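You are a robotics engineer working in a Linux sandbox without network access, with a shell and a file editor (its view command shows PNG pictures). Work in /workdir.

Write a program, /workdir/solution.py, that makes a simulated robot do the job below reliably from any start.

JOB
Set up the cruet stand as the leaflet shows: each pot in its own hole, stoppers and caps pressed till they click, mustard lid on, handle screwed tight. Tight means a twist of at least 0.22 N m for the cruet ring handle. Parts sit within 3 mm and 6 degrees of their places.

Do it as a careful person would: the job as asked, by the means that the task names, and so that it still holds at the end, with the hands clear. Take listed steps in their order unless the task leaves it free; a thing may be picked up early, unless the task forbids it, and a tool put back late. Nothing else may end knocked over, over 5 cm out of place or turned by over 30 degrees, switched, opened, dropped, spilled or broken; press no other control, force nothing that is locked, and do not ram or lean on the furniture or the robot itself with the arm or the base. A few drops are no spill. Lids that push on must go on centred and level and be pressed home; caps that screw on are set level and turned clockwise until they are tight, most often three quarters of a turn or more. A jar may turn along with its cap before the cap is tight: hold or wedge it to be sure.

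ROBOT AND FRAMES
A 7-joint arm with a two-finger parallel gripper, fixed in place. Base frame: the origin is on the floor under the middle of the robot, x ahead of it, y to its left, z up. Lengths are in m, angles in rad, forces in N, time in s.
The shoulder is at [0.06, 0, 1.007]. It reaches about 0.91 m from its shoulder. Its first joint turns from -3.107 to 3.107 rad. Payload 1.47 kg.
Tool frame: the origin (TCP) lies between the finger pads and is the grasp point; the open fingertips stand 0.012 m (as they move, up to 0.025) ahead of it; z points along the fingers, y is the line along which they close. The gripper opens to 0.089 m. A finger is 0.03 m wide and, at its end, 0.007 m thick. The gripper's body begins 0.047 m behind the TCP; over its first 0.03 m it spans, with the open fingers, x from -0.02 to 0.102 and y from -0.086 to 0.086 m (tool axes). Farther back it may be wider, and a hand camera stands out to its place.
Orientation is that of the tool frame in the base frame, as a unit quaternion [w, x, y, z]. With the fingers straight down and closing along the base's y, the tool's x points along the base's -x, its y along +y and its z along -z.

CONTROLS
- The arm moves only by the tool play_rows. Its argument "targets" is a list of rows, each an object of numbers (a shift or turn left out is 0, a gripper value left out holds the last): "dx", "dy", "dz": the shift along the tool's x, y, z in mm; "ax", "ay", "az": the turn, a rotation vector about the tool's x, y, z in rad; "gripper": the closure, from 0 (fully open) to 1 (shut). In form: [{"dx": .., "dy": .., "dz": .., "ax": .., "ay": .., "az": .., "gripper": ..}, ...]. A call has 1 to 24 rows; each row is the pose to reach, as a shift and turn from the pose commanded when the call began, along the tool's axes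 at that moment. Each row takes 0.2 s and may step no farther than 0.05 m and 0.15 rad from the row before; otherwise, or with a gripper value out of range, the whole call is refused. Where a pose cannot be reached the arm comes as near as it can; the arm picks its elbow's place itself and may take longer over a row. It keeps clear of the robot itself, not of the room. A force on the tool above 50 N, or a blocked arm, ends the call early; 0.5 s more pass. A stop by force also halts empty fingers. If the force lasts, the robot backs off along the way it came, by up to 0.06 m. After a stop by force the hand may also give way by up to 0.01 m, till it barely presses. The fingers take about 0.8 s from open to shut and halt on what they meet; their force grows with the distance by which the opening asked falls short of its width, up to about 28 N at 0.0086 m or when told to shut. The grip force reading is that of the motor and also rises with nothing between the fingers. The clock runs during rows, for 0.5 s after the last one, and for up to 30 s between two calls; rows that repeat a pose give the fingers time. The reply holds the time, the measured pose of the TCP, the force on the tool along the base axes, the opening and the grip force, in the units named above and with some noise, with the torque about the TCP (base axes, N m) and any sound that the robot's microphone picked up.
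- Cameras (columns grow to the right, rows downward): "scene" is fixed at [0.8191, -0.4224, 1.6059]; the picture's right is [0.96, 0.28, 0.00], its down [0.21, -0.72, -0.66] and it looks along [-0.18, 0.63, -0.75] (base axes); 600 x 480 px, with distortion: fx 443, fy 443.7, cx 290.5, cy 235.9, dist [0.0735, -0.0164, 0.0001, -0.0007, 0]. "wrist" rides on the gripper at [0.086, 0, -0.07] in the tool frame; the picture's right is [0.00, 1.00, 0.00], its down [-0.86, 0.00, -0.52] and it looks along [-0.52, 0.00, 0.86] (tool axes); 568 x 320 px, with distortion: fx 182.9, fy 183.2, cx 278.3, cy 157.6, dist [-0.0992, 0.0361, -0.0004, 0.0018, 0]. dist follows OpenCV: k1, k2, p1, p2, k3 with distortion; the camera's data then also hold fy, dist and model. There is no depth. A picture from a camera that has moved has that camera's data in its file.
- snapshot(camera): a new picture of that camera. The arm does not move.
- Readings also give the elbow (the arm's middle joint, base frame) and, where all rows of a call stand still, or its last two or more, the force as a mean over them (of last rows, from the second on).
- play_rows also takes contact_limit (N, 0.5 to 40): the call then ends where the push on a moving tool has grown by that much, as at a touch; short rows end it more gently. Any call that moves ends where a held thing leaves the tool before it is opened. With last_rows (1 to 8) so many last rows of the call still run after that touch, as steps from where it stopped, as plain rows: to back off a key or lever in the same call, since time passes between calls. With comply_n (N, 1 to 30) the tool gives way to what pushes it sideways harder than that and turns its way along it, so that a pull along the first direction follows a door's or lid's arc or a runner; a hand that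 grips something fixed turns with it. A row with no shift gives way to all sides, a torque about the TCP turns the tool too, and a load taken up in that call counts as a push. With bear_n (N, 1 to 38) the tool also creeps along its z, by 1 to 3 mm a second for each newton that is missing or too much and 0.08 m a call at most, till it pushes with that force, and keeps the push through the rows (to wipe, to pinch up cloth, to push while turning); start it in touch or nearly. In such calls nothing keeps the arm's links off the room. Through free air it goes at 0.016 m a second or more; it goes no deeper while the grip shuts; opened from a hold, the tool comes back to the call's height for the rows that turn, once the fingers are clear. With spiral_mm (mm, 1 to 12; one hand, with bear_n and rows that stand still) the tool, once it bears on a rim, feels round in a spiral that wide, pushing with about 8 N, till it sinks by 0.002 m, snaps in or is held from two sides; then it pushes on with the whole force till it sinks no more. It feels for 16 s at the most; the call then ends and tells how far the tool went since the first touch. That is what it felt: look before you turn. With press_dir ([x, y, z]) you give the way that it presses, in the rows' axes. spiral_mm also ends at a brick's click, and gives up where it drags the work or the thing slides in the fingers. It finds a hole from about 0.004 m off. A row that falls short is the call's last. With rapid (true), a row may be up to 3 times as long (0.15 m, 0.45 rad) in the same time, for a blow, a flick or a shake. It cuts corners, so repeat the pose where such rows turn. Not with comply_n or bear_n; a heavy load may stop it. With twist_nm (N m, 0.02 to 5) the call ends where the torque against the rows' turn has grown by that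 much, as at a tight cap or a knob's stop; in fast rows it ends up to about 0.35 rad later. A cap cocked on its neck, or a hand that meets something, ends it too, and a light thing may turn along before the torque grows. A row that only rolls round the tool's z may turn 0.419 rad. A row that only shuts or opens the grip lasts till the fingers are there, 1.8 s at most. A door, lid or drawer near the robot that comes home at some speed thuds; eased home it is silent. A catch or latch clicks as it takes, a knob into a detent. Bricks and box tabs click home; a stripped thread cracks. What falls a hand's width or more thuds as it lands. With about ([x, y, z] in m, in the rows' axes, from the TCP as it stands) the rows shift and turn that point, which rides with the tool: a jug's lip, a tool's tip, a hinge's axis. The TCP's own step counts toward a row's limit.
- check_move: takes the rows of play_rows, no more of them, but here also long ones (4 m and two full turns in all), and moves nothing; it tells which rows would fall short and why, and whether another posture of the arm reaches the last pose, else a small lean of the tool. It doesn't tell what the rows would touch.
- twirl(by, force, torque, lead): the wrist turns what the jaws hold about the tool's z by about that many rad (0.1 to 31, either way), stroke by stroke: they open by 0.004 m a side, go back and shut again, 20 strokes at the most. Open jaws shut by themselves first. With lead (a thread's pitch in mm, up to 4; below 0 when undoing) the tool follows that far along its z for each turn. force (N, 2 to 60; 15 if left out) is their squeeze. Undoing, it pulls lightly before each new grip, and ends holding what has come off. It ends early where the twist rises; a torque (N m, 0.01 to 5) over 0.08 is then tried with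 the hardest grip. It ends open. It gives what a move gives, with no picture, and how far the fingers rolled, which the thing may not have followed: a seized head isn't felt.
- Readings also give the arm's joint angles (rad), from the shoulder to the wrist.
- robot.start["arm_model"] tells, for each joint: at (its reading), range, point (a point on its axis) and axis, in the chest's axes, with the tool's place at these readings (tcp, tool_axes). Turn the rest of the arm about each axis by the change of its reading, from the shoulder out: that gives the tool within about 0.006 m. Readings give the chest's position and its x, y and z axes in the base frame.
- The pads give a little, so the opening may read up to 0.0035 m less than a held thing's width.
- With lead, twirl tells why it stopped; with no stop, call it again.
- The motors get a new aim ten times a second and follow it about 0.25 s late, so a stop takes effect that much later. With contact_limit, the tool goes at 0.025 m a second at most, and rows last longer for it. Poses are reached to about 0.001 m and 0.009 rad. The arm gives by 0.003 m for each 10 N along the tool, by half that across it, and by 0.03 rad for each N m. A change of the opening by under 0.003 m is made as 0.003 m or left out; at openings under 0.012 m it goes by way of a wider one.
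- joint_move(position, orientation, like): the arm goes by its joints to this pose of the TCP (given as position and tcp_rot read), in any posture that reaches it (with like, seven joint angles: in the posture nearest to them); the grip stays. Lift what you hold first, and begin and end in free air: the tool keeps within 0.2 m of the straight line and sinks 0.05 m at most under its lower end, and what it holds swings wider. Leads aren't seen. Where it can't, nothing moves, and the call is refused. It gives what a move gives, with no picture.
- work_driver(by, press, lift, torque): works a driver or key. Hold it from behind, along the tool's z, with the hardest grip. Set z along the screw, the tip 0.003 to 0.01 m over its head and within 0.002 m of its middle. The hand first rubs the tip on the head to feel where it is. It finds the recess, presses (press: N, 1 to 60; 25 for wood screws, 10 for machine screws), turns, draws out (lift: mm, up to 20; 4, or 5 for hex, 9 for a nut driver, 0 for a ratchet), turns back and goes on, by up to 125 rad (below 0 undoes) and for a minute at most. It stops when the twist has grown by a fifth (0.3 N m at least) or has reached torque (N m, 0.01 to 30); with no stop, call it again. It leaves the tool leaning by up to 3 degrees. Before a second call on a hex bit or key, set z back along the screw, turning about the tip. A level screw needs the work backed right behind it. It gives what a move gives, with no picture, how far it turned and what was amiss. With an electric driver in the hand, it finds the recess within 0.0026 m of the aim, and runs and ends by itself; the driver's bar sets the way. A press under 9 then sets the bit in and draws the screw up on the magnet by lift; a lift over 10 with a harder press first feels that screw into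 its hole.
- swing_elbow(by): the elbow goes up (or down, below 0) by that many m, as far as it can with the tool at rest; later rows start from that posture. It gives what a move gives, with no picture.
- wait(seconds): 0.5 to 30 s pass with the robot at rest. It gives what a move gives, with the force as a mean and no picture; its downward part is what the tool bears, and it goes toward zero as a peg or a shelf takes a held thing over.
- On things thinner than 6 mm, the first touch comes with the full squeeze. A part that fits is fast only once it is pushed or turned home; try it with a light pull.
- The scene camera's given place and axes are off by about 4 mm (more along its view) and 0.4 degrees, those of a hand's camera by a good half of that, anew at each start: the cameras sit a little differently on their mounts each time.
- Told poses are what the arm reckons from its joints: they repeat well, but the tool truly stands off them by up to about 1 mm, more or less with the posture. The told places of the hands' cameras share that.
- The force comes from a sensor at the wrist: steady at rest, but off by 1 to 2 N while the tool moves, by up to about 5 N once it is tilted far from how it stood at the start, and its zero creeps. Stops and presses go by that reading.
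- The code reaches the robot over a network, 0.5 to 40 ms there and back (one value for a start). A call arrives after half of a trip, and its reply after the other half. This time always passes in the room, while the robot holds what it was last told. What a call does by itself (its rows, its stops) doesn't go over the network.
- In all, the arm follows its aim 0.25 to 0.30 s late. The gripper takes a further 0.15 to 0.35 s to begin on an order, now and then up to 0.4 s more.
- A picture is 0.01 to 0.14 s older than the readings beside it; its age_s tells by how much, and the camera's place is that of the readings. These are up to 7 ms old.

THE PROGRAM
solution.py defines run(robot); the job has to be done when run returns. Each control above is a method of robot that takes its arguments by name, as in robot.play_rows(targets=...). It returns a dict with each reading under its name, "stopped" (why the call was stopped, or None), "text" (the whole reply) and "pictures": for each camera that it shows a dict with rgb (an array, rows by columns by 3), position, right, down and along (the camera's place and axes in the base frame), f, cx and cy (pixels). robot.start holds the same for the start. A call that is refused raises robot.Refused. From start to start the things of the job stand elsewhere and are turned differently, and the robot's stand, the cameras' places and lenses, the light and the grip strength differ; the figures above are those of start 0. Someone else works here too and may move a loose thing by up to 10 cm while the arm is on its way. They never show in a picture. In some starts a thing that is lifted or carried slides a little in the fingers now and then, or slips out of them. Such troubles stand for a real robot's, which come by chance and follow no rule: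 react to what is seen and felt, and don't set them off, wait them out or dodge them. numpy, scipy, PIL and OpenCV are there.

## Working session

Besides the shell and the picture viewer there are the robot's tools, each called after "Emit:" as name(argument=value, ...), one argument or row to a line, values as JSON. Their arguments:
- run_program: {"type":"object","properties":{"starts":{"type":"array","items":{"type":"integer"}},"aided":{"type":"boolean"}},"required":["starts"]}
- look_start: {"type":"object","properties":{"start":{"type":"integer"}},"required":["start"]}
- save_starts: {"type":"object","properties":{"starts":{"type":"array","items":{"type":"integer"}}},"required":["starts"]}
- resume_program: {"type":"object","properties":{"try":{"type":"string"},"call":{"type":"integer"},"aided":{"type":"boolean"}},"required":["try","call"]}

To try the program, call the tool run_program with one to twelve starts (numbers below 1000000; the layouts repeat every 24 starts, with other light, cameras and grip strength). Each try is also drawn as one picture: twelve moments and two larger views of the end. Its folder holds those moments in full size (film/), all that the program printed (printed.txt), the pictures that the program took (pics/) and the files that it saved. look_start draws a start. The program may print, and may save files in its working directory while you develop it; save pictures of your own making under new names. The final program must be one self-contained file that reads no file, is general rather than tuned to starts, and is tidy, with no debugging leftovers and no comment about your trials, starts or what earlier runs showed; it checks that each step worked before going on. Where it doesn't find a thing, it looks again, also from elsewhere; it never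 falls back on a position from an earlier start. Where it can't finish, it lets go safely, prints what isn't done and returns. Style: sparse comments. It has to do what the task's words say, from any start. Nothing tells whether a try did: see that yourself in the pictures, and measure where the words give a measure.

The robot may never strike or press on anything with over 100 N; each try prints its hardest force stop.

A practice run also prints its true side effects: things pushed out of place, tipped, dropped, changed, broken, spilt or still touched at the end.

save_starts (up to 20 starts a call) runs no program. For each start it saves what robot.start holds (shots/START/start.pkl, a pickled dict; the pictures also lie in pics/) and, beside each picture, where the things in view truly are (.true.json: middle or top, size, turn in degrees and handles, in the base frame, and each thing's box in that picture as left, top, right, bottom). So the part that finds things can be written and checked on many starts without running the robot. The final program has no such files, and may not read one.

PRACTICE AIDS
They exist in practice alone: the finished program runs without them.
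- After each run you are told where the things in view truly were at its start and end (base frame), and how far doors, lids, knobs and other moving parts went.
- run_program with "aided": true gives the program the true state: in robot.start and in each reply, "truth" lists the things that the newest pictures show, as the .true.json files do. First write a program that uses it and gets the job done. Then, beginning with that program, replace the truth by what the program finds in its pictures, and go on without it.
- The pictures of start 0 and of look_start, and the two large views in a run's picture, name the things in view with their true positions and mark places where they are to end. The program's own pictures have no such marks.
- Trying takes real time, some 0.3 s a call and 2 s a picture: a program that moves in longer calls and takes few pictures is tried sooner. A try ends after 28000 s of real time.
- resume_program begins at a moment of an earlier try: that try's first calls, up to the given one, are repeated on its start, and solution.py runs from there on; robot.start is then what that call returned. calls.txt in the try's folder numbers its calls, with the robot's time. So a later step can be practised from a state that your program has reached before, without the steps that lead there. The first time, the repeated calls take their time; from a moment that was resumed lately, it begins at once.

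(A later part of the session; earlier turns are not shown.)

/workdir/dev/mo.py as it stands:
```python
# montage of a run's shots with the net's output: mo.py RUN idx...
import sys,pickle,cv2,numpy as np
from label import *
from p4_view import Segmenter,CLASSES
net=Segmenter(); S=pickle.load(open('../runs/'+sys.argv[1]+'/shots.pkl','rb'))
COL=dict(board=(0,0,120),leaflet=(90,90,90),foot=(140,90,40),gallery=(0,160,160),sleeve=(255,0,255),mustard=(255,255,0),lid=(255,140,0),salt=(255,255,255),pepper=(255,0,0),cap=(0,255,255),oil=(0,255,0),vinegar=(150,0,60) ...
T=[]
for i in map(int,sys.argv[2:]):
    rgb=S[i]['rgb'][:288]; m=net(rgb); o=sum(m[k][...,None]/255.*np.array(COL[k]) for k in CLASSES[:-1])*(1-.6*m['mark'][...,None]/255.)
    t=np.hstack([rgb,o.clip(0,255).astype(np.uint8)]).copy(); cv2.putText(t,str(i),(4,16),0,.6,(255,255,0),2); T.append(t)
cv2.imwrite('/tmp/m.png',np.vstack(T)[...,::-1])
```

View /tmp/m.png

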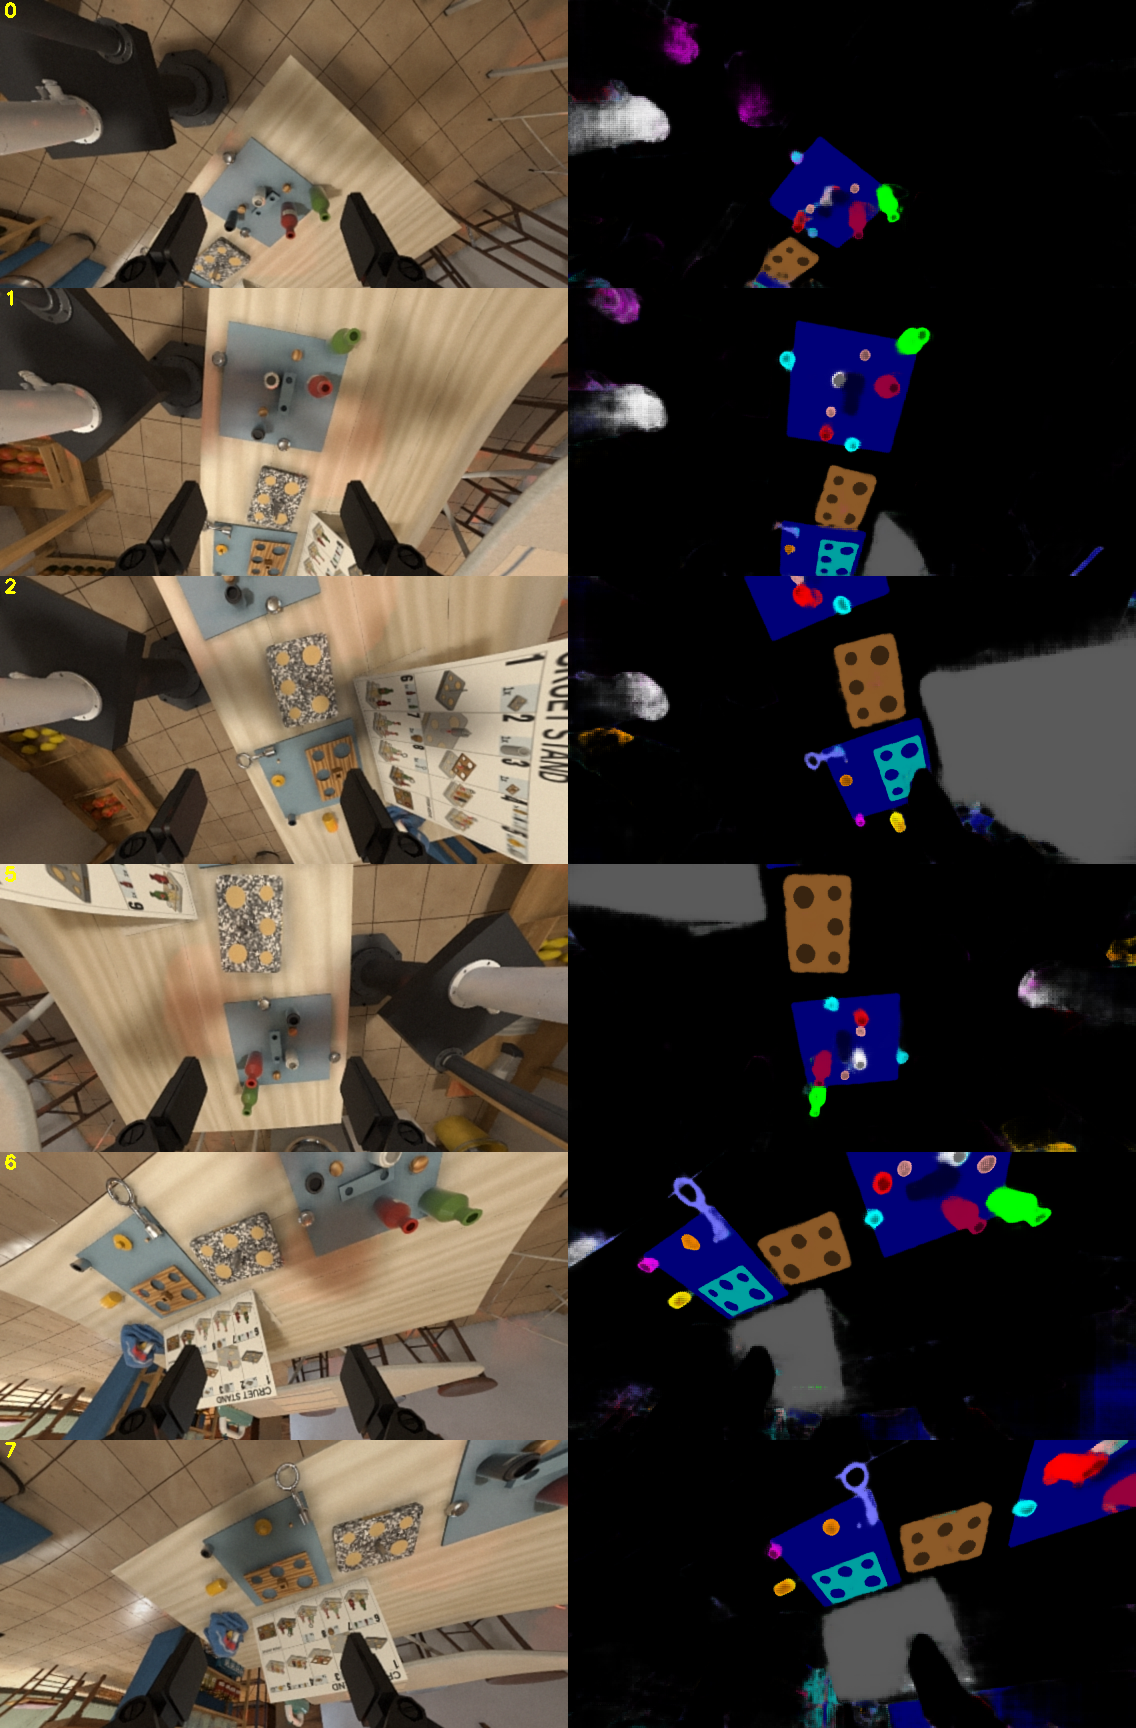

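```bash
cd /workdir/dev; export OPENBLAS_NUM_THREADS=1; python3 mo.py 025_start274 33 34 36 39 40; grep "  find" ../runs/025_start276/log.txt | cut -c1-140 | grep "\[\]\|cap\|pepper\|oil" | head; grep "examine vinegar" ../runs/025_start276/log.txt | head -2; grep -c . ../runs/025_start276/log.txt; grep -n "picture\|plan vin" ../runs/025_start276/log.txt | grep -B1 -m1 "plan vin"
```

```text
  find pepper [(array([0.234, 0.656, 0.772]), np.float64(0.09))]
  find cap [(array([0.209, 0.555, 0.756]), np.float64(0.76)), (array([0.512, 0.495, 0.748]), np.float64(0.61)), (array([0.218, 0.666, 0.749]
  find cap [(array([0.212, 0.559, 0.751]), np.float64(0.72)), (array([0.512, 0.495, 0.748]), np.float64(0.61)), (array([0.218, 0.666, 0.749]
  find oil [(array([0.569, 0.639, 0.761]), np.float64(0.82)), (array([0.567, 0.639, 0.758]), np.float64(0.81)), (array([0.569, 0.639, 0.761]
  find pepper []
  find pepper [(array([0.227, 0.648, 0.768]), np.float64(0.48)), (array([0.218, 0.671, 0.745]), np.float64(0.39)), (array([0.222, 0.637, 0.7
  find cap [(array([0.51 , 0.493, 0.754]), np.float64(0.76)), (array([0.583, 0.308, 0.825]), np.float64(0.08))]
  examine vinegar 0.93 lead 0.38 [0.89 0.95] ERR [-0.4 -0.2 -0.9] tilt 90/90
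  examine vinegar 0.94 lead 0.38 [0.94 0.94] ERR [-0.9  0.  -0.8] tilt 91/90
645
574:    . 360 picture #95
577:  plan vinegar direct inf best 20.0 staged
```

View /tmp/m.png

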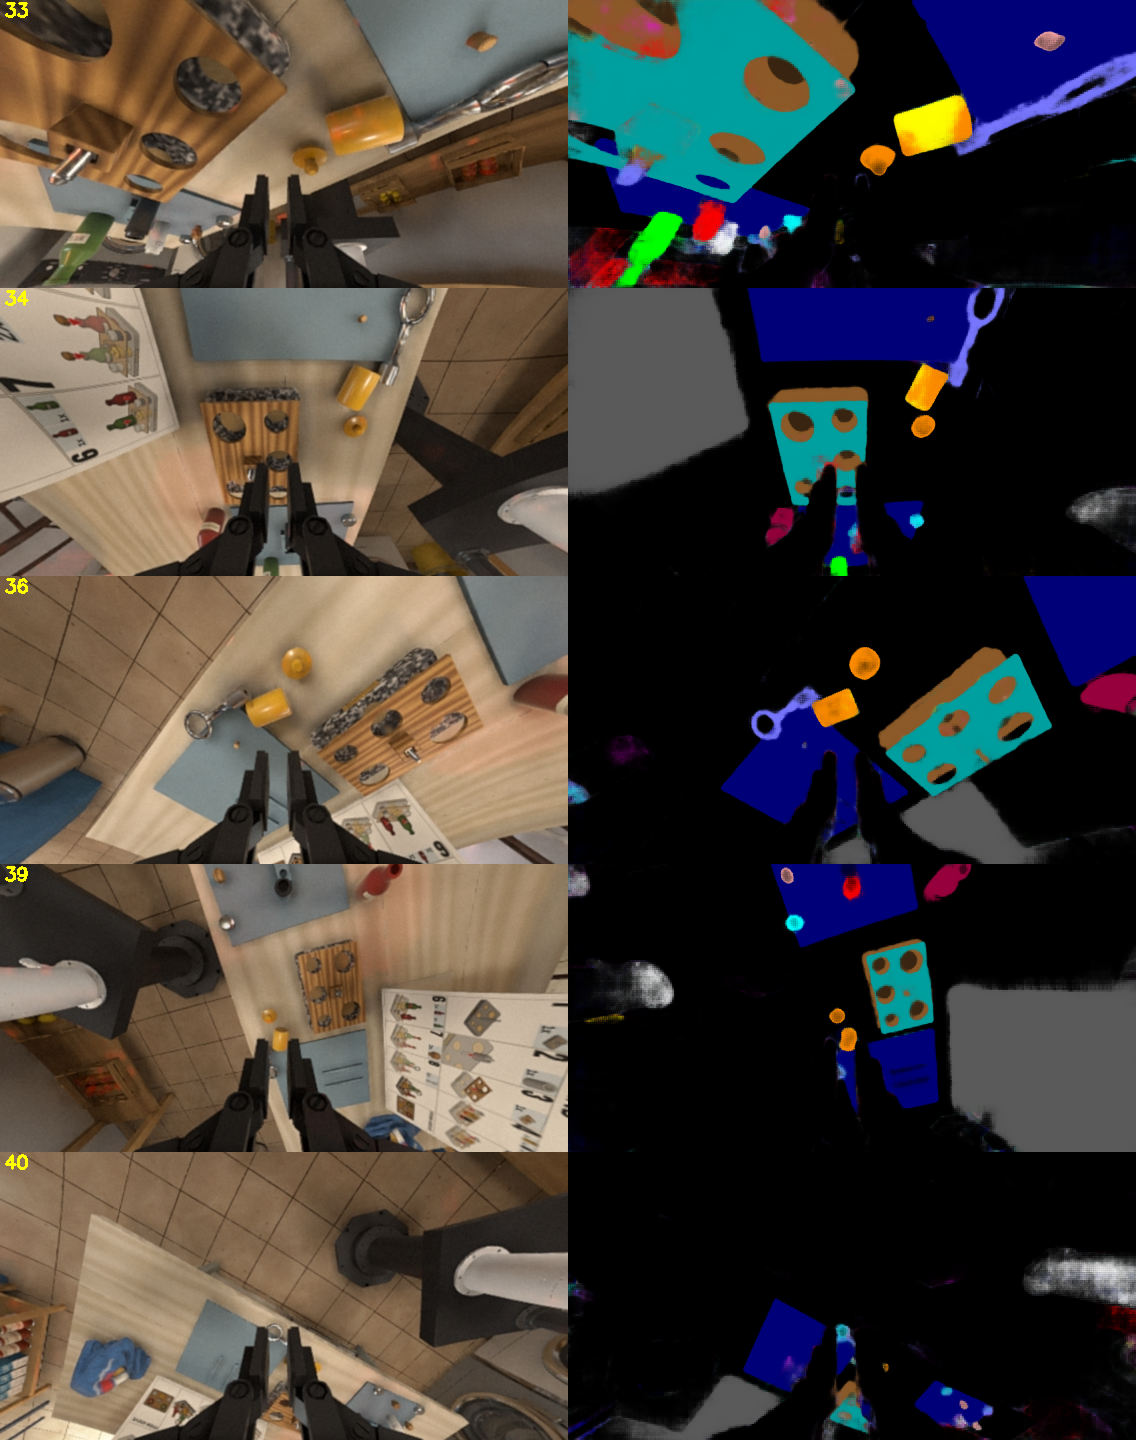

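```bash
cd /workdir/dev; wc -l p*.py; cat p1_base.py p2_shapes.py p3_arm.py
```

```text
  151 p1_base.py
  171 p2_shapes.py
  234 p3_arm.py
  126 p4_view.py
  282 p5_fit.py
  252 p6_eyes.py
  243 p7_plan.py
  389 p8_job.py
 1848 total
"""Sets up the cruet stand: sleeve, gallery, pots, lid and caps, cruets, stoppers, ring handle."""
import base64
import contextlib
import io
import itertools
from dataclasses import dataclass
from functools import cache, cached_property

import cv2
import numpy as np
from numpy.linalg import inv
from scipy import ndimage
from scipy.spatial.transform import Rotation
from devlog import *  # DEV

MM = 1e-3
DEG = np.pi / 180
UP = np.array([0.0, 0.0, 1.0])
TABLE = 0.74
OPEN = 0.0888


class Trouble(Exception):
    """A step did not work out; it may be tried again."""


# ---------------------------------------------------------------- geometry

def dot(a, b):
    return np.einsum('...i,...i', a, b)


def norm(v):
    return np.sqrt(dot(v, v))


def unit(v):
    return np.asarray(v) / (norm(v)[..., None] + 1e-12)


def rot(vec):
    return Rotation.from_rotvec(vec).as_matrix()


def rotvec(R):
    return Rotation.from_matrix(R).as_rotvec()


def frame(R=np.eye(3), p=(0.0, 0.0, 0.0)):
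    R, p = np.asarray(R), np.asarray(p)
    T = np.zeros(np.broadcast_shapes(R.shape[:-2], p.shape[:-1]) + (4, 4))
    T[..., :3, :3], T[..., :3, 3], T[..., 3, 3] = R, p, 1
    return T


def apply(T, points):
    """Points (n, 3) or (3,) through one pose, or (n, 3) through many."""
    shift = T[..., :3, 3] if T.ndim == 2 else T[..., None, :3, 3]
    return np.asarray(points) @ np.swapaxes(T[..., :3, :3], -1, -2) + shift


def shifted(T, by):
    return frame(p=by) @ T


def turn_z(angle):
    return frame(rot(np.multiply.outer(angle, UP)))


def heading(v):
    return np.arctan2(v[..., 1], v[..., 0])


def level(angle):
    return np.stack([np.cos(angle), np.sin(angle), 0 * angle], -1)


def angle_between(a, b):
    return np.arccos(np.clip(dot(unit(a), unit(b)), -1, 1))


def swing(a, b):
    """The smallest rotation that takes direction a to direction b."""
    n = np.cross(a, b)
    if norm(n) < 1e-9:
        n = np.cross(a, [0.6, 0.8, 0.1])
    return rot(unit(n) * angle_between(a, b))


def tool_rot(yaw, tilt=0.0):
    """Fingers down, the camera looking toward yaw; tilt swings the fingers that way."""
    return rot(np.multiply.outer(yaw, UP)) @ rot(np.multiply.outer(tilt, [0, -1, 0])) @ np.diag([-1.0, 1.0, -1.0])


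def grid(*axes):
    """Every combination of the values, one array for each axis."""
    return [values.ravel() for values in np.meshgrid(*axes, indexing='ij')]


def short_of(value, enough):
    return np.maximum(0, 1 - value / enough)


# ---------------------------------------------------------------- shapes, as signed distances

def beyond(a, b):
    """The signed distance to where both distances, at right angles to each other, are negative."""
    return np.sqrt(np.maximum(a, 0) ** 2 + np.maximum(b, 0) ** 2) + np.minimum(np.maximum(a, b), 0)


def off_axis(p, x=0.0, y=0.0):
    return np.sqrt((p[..., 0] - x * MM) ** 2 + (p[..., 1] - y * MM) ** 2)


def box(p, centre, half, corner=0.0):
    x, y, z = (np.abs(p[..., i] - centre[i] * MM) - half[i] * MM for i in range(3))
    return beyond(beyond(x + corner * MM, y + corner * MM) - corner * MM, z)


def slope(shape, p, step=0.3 * MM):
    d = shape(p[..., None, :] + step * np.vstack([np.eye(3), -np.eye(3)]))
    return (d[..., :3] - d[..., 3:]) / (2 * step)


class Turned:
    """A solid of revolution about z, from its outline (radius, height) in mm."""
    STEP, RIM = 0.25, 30.0

    def __init__(self, outline):
        line = np.array(outline, float)
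        self.outline = line * MM
        r = np.arange(0, line[:, 0].max() + self.RIM, self.STEP)
        z = np.arange(-self.RIM, line[-1, 1] + self.RIM, self.STEP)
        p = np.stack(np.meshgrid(r, z, indexing='ij'), -1)
        line = np.vstack([[0, line[0, 1]], line, [0, line[-1, 1]]])
        d = np.full(p.shape[:2], np.inf)
        for a, b in zip(line, line[1:]):
            t = np.clip((p - a) @ (b - a) / ((b - a) @ (b - a) + 1e-12), 0, 1)
            d = np.minimum(d, norm(p - a - t[..., None] * (b - a)))
        inside = p[..., 0] < np.interp(z, line[1:-1, 1], line[1:-1, 0], left=-1, right=-1)
        self.table = (np.where(inside, -d, d) * MM).astype(np.float32)

    def __call__(self, p):
        u = off_axis(p) / (self.STEP * MM)
        v = (p[..., 2] / MM + self.RIM) / self.STEP
        rows, cols = self.table.shape
        uc, vc = np.minimum(u, rows - 1.001), np.clip(v, 0, cols - 1.001)
        i, j = uc.astype(np.intp), vc.astype(np.intp)
        a, b, t, k = uc - i, vc - j, self.table.ravel(), i * cols + j
        d = (t[k] * (1 - b) + t[k + 1] * b) * (1 - a) + (t[k + cols] * (1 - b) + t[k + cols + 1] * b) * a
        return d + np.sqrt((u - uc) ** 2 + (v - vc) ** 2) * self.STEP * MM
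from p1_base import *  # DEV


SHAKER = Turned([(14.5, 0), (16.5, 2), (16.5, 56), (13.3, 56.1), (13.3, 62.5), (12, 64)])
CRUET = Turned([(21, 0), (23.5, 3), (23.5, 68), (21, 74), (12.5, 85), (10.7, 90), (10.7, 107), (12.5, 109),
                (12.5, 114)])
STEM = Turned([(12.5, 0), (12.5, 23), (5.8, 31), (5.8, 75), (3, 78)])
STUD = Turned([(6, 77), (4, 79), (4, 93), (1, 98)])
TURNED = {
    'sleeve': Turned([(14, 0), (14, 28)]),
    'mustard': Turned([(17.5, 0), (20, 3), (20, 54)]),
    'salt': SHAKER, 'pepper': SHAKER, 'oil': CRUET, 'vinegar': CRUET,
    'lid': Turned([(14, 0), (16, 2), (16, 6), (20, 6.1), (20, 9), (5.5, 12), (5, 16), (7.8, 20), (7.8, 24), (4, 28)]),
    'cap': Turned([(17, 0), (17, 13), (12.5, 17), (5, 18)]),
    'stopper': Turned([(5.7, 0), (7, 3), (7, 11), (11.8, 11.1), (11.8, 23.5), (10, 26.5), (6, 28)]),
}
RING_HEIGHT, RING_RADIUS, RING_WIRE = 98.5 * MM, 22 * MM, 4 * MM
# Where each pot goes, in mm on the foot (y toward the cruets), and the radii of its pad and hole.
SEATS = {'mustard': (0, -38.7, 18, 21), 'pepper': (66, -36, 14.7, 17.5), 'salt': (-66, -36, 14.7, 17.5),
         'vinegar': (58, 30, 21.5, 24.5), 'oil': (-58, 30, 21.5, 24.5)}
FOOT_TOP = 22 * MM


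def handle_shape(p):
    wire = np.hypot(np.hypot(p[..., 0], p[..., 2] - RING_HEIGHT) - RING_RADIUS, p[..., 1]) - RING_WIRE
    return np.minimum(STEM(p), wire)


def gallery_shape(p):
    plate = box(p, (0, -1, 3), (93.7, 64.2, 3))
    for x, y, _, hole in SEATS.values():
        plate = np.maximum(plate, hole * MM - off_axis(p, x, y))
    return np.minimum(plate, box(p, (0, 0, 15), (13, 13, 15)))


def foot_shape(p):
    return np.minimum(np.minimum(box(p, (0, 0, 11), (99.3, 69.3, 11), 13.5), box(p, (0, 0, 39), (6, 6, 38))), STUD(p))


def rack_shape(p):
    return np.minimum(box(p, (0, 0, 4), (135, 140, 4)), box(p, (0, 15, 11), (50, 14, 11)))


def rails_shape(p):
    rails = box(np.concatenate([np.abs(p[..., :1]), p[..., 1:]], -1), (28, 60, 8), (3.5, 60, 8))
    return np.minimum(np.minimum(box(p, (0, 0, 4), (135, 140, 4)), rails), box(p, (-85, -85, 10), (4, 4, 10), 4))


def leaflet_shape(p):
    return box((p - [0, 0, 0.1325]) @ rot([54.2 * DEG, 0, 0]), (0, 0, 0), (210, 162, 2))


@dataclass
class Kind:
    shape: object
    height: float
    radius: float
    marks: tuple = ()  # mouths, pads and fixtures as discs: x, y, z, radius (mm), and the way they face

    @property
    def bound(self):
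        return np.hypot(self.height / 2, self.radius)

    @cached_property
    def corners(self):
        return np.transpose(grid(*zip(self.skin.min(0), self.skin.max(0))))

    @cached_property
    def skin(self):
        """Points on the surface, about 6 mm apart."""
        across, along = np.arange(-self.radius, self.radius + 0.006, 0.006), np.arange(0, self.height + 0.006, 0.006)
        p = np.stack(np.meshgrid(across, across, along), -1).reshape(-1, 3)
        p = p[np.abs(self.shape(p)) < 0.0035]
        for _ in range(2):
            p = p - self.shape(p)[:, None] * unit(slope(self.shape, p))
        return p


ENDS = {'sleeve': [(0, 0, 28, 9, 1), (0, 0, 0, 9, -1)], 'mustard': [(0, 0, 54, 16.5, 1)], 'lid': [(0, 0, 22, 7.8, 1)],
        'cap': [(0, 0, 17.3, 9, 1), (0, 0, 0, 14, -1)], 'stopper': [(0, 0, 27, 9, 1), (0, 0, 0, 5.7, -1)],
        'salt': [(0, 0, 64, 10.3, 1)], 'pepper': [(0, 0, 64, 10.3, 1)],
        'oil': [(0, 0, 114, 7.3, 1)], 'vinegar': [(0, 0, 114, 7.3, 1)]}
KINDS = {name: Kind(s, s.outline[-1, 1], s.outline[:, 0].max(), ENDS.get(name, ())) for name, s in TURNED.items()}
KINDS.update(
    handle=Kind(handle_shape, 0.125, 0.0265), gallery=Kind(gallery_shape, 0.03, 0.115),
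    foot=Kind(foot_shape, 0.098, 0.122, [(x, y, 22, pad, 1) for x, y, pad, _ in SEATS.values()]),
    rack=Kind(rack_shape, 0.022, 0.192, [(x, 15, 22, 14, 1) for x in (-36, -12, 12, 36)]),
    rails=Kind(rails_shape, 0.02, 0.195, [(-85, -85, 17, 5, 1)] + [(x, y, 15, 4, 1) for x in (-28, 28) for y in range(4, 120, 8)]),
    leaflet=Kind(leaflet_shape, 0.265, 0.232))
BOARDS = ('rack', 'rails')
CLASSES = ('board', 'leaflet', 'foot', 'gallery', 'sleeve', 'mustard', 'lid', 'salt', 'pepper', 'cap', 'oil', 'vinegar',
           'stopper', 'handle', 'mark')


@dataclass(eq=False)
class Thing:
    kind: str
    T: np.ndarray
    placed: bool = False

    @property
    def label(self):
        return 'board' if self.kind in BOARDS else self.kind

    @property
    def axis(self):
        return self.T[:3, 2]

    @property
    def middle(self):
        return self.at(KINDS[self.kind].height / 2)

    def at(self, height):
        return self.T[:3, 3] + height * self.axis

    def skin(self, most):
        points = KINDS[self.kind].skin
        return apply(self.T, points[np.linspace(0, len(points) - 1, min(most, len(points))).astype(int)])

    def distance(self, points):
        return KINDS[self.kind].shape((points - self.T[:3, 3]) @ self.T[:3, :3])


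def clearance(balls, things, most=0.03, floor=TABLE):
    """The least gap between each set of balls (..., n, 4) and the floor or the things."""
    flat = balls.reshape(-1, 4)
    *centres, r = np.ascontiguousarray(flat.T)
    low, high = np.array(centres) - r, np.array(centres) + r
    gap, lowest, highest = np.minimum(low[2] - floor, most), low.min(1), high.max(1)
    for thing in things:
        corners = apply(thing.T, KINDS[thing.kind].corners)
        start, end = corners.min(0) - most, corners.max(0) + most
        if (lowest < end).all() and (highest > start).all():
            near = np.flatnonzero(((low < end[:, None]) & (high > start[:, None])).all(0))
            gap[near] = np.minimum(gap[near], thing.distance(flat[near, :3]) - r[near])
    return gap.reshape(balls.shape[:-1]).min(-1)


def as_balls(points, radius=0.0):
    return np.concatenate([points, np.full(points.shape[:-1] + (1,), radius)], -1)


def floor_under(point, things):
    column = np.array([(*point[:2], z) for z in np.arange(TABLE, max(point[2], TABLE + MM), 0.5 * MM)])
    return column[clearance(as_balls(column[:, None]), things) < 0.1 * MM, 2].max()


def moved(T, balls):
    p = apply(T, balls[:, :3])
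    return np.concatenate([p, np.broadcast_to(balls[:, 3:], p.shape[:-1] + (1,))], -1)


# ---------------------------------------------------------------- the hand

def tip_depth(width):
    return np.sqrt(0.055 ** 2 - (width / 2 - 0.009) ** 2) - 0.0299


def hand_balls(width):
    """The hand as balls (x, y, z, radius) in the tool frame; the pads are points."""
    w, t = width / 2 / MM, tip_depth(width) / MM
    pads = [(x, w + y, t - z, 0) for x in (-15, -7.5, 0, 7.5, 15) for y in (0, 7) for z in (0, 7, 14, 22, 30, 38)]
    links = [(x, w + 10, t - z, 4) for x in (-8, 0, 8) for z in (11, 19, 28, 37)]
    links += [(x, w + 11, t - 46, 9) for x in (-8, 8)] + [(x, (w + 31) / 2 + 2, (t - 122) / 2 + 8, 8) for x in (-8, 8)]
    links += [(0, w + 19, t - 54, 12), (0, w + 27, t - 63, 13), (0, w + 34, t - 76, 16)]
    links += [(x, y, -58, 14) for x in (-9, 9) for y in (0, 14, 28, 42)]
    links += [(x, y, -82, 22) for x in (-12, 12) for y in (0, 18, 36)]
    links += [(x, y, -115, 30) for x in (-11, 11) for y in (0, 24)] + [(0, 55, -145, 20)]
    links += [(-43, 6, -92, 20), (-43, 6, -115, 20), (90, 4, -80, 24), (68, 0, -105, 14), (50, 0, -122, 14)]
    links += [(0, 0, z, 48) for z in (-175, -210, -245, -280)]
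    return np.unique(np.vstack([pads + links, np.multiply(pads + links, (1, -1, 1, 1))]), axis=0) * MM
from p2_shapes import *  # DEV


# ---------------------------------------------------------------- the arm

class Chain:
    """The arm's kinematics, for many postures at once."""

    def __init__(self, start):
        model, chest = start['arm_model'], np.array(start['chest position'])
        self.zero = np.array(model['at'])
        self.low, self.high = np.array(model['range']).T + [[0.12], [-0.12]]
        self.low[3] = 0.62  # short of a straight elbow
        self.points, self.axes = np.array(model['point']) + chest, unit(np.array(model['axis']))
        self.tool = frame(np.array(model['tool_axes']).T, np.array(model['tcp']) + chest)
        self.cross, self.shoulder = np.cross(np.eye(3), self.axes[:, None]), self.points[1]

    def forward(self, q):
        R, t = np.eye(3), np.zeros((len(q), 3))
        points, axes = np.empty((2, len(q), 7, 3))
        for i, K in enumerate(self.cross):
            points[:, i], axes[:, i] = R @ self.points[i] + t, R @ self.axes[i]
            turn = (q[:, i] - self.zero[i])[:, None, None]
            R = R @ (np.eye(3) + np.sin(turn) * K + (1 - np.cos(turn)) * (K @ K))
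            t = points[:, i] - R @ self.points[i]
        return frame(R, t) @ self.tool, points, axes

    def inverse(self, T, q, rounds=12, settle=0.0):
        """Postures near q for the tool poses T, and which are reached; settle draws the elbow upright."""
        q = np.array(np.broadcast_to(q, (len(T), 7)))
        for k in range(rounds):
            now, points, axes = self.forward(q)
            error = np.hstack([T[:, :3, 3] - now[:, :3, 3], 0.3 * rotvec((T @ inv(now))[:, :3, :3])])
            J = np.concatenate([np.cross(axes, now[:, None, :3, 3] - points), 0.3 * axes], 2)
            Jt = J.transpose(0, 2, 1)
            wish = -settle * (k < rounds - 4) * q * [0, 0, 1, 0, 0.15, 0, 0]
            rest = error[..., None] - Jt @ wish[..., None]
            step = wish + (J @ np.linalg.solve(Jt @ J + 2e-4 * np.eye(6), rest))[..., 0]
            q += step / np.maximum(1, np.abs(step).max(1, keepdims=True) / 0.6)
            q[:, :6] = np.clip(q[:, :6], self.low[:6], self.high[:6])
        if settle:
            q[:, 6] = (q[:, 6] + np.pi) % (2 * np.pi) - np.pi
        return q, (norm(error) < 0.7 * MM) & (np.abs(q[:, 6]) < self.high[6])

    def postures(self, T):
        bearing = heading(T[:, :3, 3] - 0.25 * T[:, :3, 2] - self.shoulder)
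        q = np.tile([0, 0.3, 0, 1.7, 0, 1.1, 0], (len(T), 1))
        q[:, 0] = bearing
        x = (inv(self.forward(q)[0]) @ T)[:, :3, :3]
        q[:, 6] = np.arctan2(x[:, 1, 0] - x[:, 0, 1], x[:, 0, 0] + x[:, 1, 1])
        return self.inverse(T, q, 20, 0.4)

    def balls(self, q):
        """The wrist and the forearm as balls, and the tool's pose."""
        T, points, axes = self.forward(q)
        wrist, forearm = points[:, 5:6], axes[:, 4:5]
        back = forearm * np.sign(((points[:, 3:4] - wrist) * forearm).sum(-1, keepdims=True))
        p = np.concatenate([wrist + axes[:, 5:6] * np.array([[-0.04], [0.04]]),
                            wrist + back * np.arange(0.05, 0.36, 0.05)[:, None]], 1)
        return as_balls(p, 0.062), T


class Slipped(Trouble):
    """The held part has left the fingers."""


class Refused(Trouble):
    """The robot did not take a call."""


class Arm:
    """Moves the robot, clear of the things that are known."""

    def __init__(self, robot, things):
        self.robot, self.things, self.chain = robot, things, Chain(robot.start)
        self.floor, self.squeezing = TABLE, False
        self.held = self.hold = self.taken = None  # the part in the fingers, its pose there, and that pose when taken
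        self.take(robot.start)

    def take(self, reply):
        w, x, y, z = reply['tcp_rot']
        self.T = frame(Rotation.from_quat([x, y, z, w]).as_matrix(), reply['position'])
        self.q, self.width = np.array(reply['joint angles']), reply['gripper_width']
        self.force = np.array(reply.get('mean force', reply['ft_force']))
        if self.held:
            self.held.T = self.T @ self.hold

    def call(self, name, **args):
        try:
            reply = getattr(self.robot, name)(**args)
        except self.robot.Refused as why:
            log('   REFUSED', name, why)  # DEV
            raise Refused(f'{name} was refused: {why}') from None
        self.take(reply)
        log_reply(name, args, reply)  # DEV
        if self.held and 'left the tool' in (reply['stopped'] or ''):
            part, self.held = self.held, None
            part.T = shifted(part.T, UP * (TABLE + KINDS[part.kind].radius - part.middle[2]))
            raise Slipped(f'the {part.kind} slipped out')
        return reply

    def grip(self, width):
        self.squeezing = width == 0
        return self.call('play_rows', targets=[{'gripper': float(np.clip(1 - width / OPEN, 0, 1))}])

    def line(self, T, step=0.03, **options):
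        """A straight move; the reply tells whether it was stopped."""
        while True:
            D = inv(self.T) @ T
            way = np.r_[D[:3, 3] / MM, rotvec(D[:3, :3])]
            count = int(np.ceil(max(norm(D[:3, 3]) / step, norm(way[3:]) / 0.12, 1)))
            rows = [dict(zip(('dx', 'dy', 'dz', 'ax', 'ay', 'az'), (way * (i + 1) / count).tolist()))
                    for i in range(min(count, 24))]
            before = self.T
            reply = self.call('play_rows', targets=rows, **options)
            if count <= 24 or reply['stopped'] or norm((self.T - before)[:3, 3]) < step:
                return reply

    def reach(self, T, within=0.6 * MM, **options):
        """A straight move through free air that has to arrive."""
        for _ in range(3):
            stopped = self.line(T, **options)['stopped']
            off = inv(self.T) @ T
            miss = norm(off[:3, 3]) + 0.08 * norm(rotvec(off[:3, :3]))
            if stopped or miss < within:
                break
        if miss > within + 3 * MM:
            raise Trouble(f'the hand did not get there ({stopped or "out of reach"})')

    def nudge(self, by, **options):
        return self.line(shifted(self.T, by), **options)

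    def roll(self, angle, step, **options):
        count = min(int(np.ceil(abs(angle) / step)), 24)
        return self.call('play_rows', targets=[{'az': angle * (i + 1) / count} for i in range(count)], **options)

    def twist(self):
        return np.mean([self.call('wait', seconds=0.5)['moment'][2] for _ in range(3)])

    def sag(self):
        """The way in which to push so that the tool, as the arm gives, goes straight down."""
        return -UP - 0.25 * unit((self.T[:3, 3] - self.chain.shoulder) * [1, 1, 0])

    def push(self, force, zero, depth):
        """Presses down till something clicks, or the force or the depth is reached; tells whether it clicked."""
        lowest = self.T[2, 3] - depth
        for _ in range(14):
            load = self.force - zero
            if load[2] > force or self.T[2, 3] < lowest:
                break
            down = min(0.005, 0.001 + 0.0004 * (force - load[2]))
            reply = self.nudge(self.sag() * down + load * [1, 1, 0] * 0.15 * MM, step=0.002)
            if 'snap' in reply['text'] or 'click' in reply['text']:
                return True
            if reply['stopped']:
                break
        return False

    def ease(self, zero):
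        """Backs off till the tool barely presses."""
        for _ in range(4):
            load = self.force - zero
            if load[2] < 3:
                break
            self.nudge(-self.sag() * (load[2] - 1) * 0.5 * MM + load * [1, 1, 0] * 0.15 * MM, step=0.005)

    def body(self):
        """The hand and what it holds, as balls in the tool frame."""
        parts = [hand_balls(self.width)]
        if self.held:
            parts.append(as_balls(Thing(self.held.kind, self.hold).skin(300), 2 * MM))
        return np.vstack(parts)

    def gaps(self, q, body):
        """How clear the postures are, and where they put the tool."""
        links, T = self.chain.balls(q)
        others = [thing for thing in self.things if thing is not self.held]
        return clearance(np.concatenate([moved(T, body), links], 1), others, floor=self.floor), T[:, :3, 3]

    @staticmethod
    def between(a, b, step):
        count = int(np.ceil(max(np.abs(b - a)[:6].max(), abs(b - a)[6] / 4, 1e-6) / step))
        return a + np.linspace(0, 1, count + 1)[1:, None] * (b - a)

    def route(self, goal):
        """Postures that lead to the goal, straight or over raised stations; none if there is no way."""
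        body, ends = self.body(), np.array([self.q, goal])
        end_gaps, end_points = self.gaps(ends, body)

        def free(a, b, step=0.02):
            gaps, points = self.gaps(self.between(a, b, step), body)
            need = end_gaps - 2 * MM + 0.15 * norm(points[:, None] - end_points)
            return (gaps >= np.minimum(need.min(1), 0.025)).all()

        if free(self.q, goal):
            return [goal]
        stations = []
        for q, T in zip(ends, self.chain.forward(ends)[0]):
            up, back = grid([0, 0.03, 0.07, 0.12, 0.2, 0.3], [0, 0.04, 0.12, 0.25])
            inward = unit((self.chain.shoulder - T[:3, 3]) * [1, 1, 0])
            postures, reached = self.chain.inverse(shifted(T, np.outer(up, UP) + np.outer(back, inward)), q)
            stations.append([(cost, p) for cost, p, ok in zip(up + 1.5 * back, postures, reached) if ok and free(q, p)])
        for (_, a), (_, b) in sorted(itertools.product(*stations), key=lambda pair: pair[0][0] + pair[1][0]):
            if free(a, b, 0.15) and free(a, b):
                return [a, b, goal]
        return []

    def travel(self, T, goal=None):
        """Goes by the joints to a pose in free air."""
        if goal is None:
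            (goal,), (reached,) = self.chain.postures(T[None])
            if not reached:
                raise Trouble('a pose is out of reach')
        last, stations = self.q, self.route(goal)
        if not stations:
            raise Trouble('there is no free way')
        for station in stations:
            if np.abs(station - last).max() > 3e-3:
                for q in self.between(last, station, 0.9):
                    self.swing_to(q)
            last = station

    def swing_to(self, q):
        T = self.chain.forward(q[None])[0][0]
        x, y, z, w = Rotation.from_matrix(T[:3, :3]).as_quat().tolist()
        try:
            stopped = self.call('joint_move', position=T[:3, 3].tolist(), orientation=[w, x, y, z],
                                like=q.tolist())['stopped']
        except Refused:
            for T in self.chain.forward(self.between(self.q, q, 0.25))[0]:
                self.reach(T, 10 * MM)
            return
        if stopped:
            raise Trouble(f'the arm was stopped: {stopped}')
```

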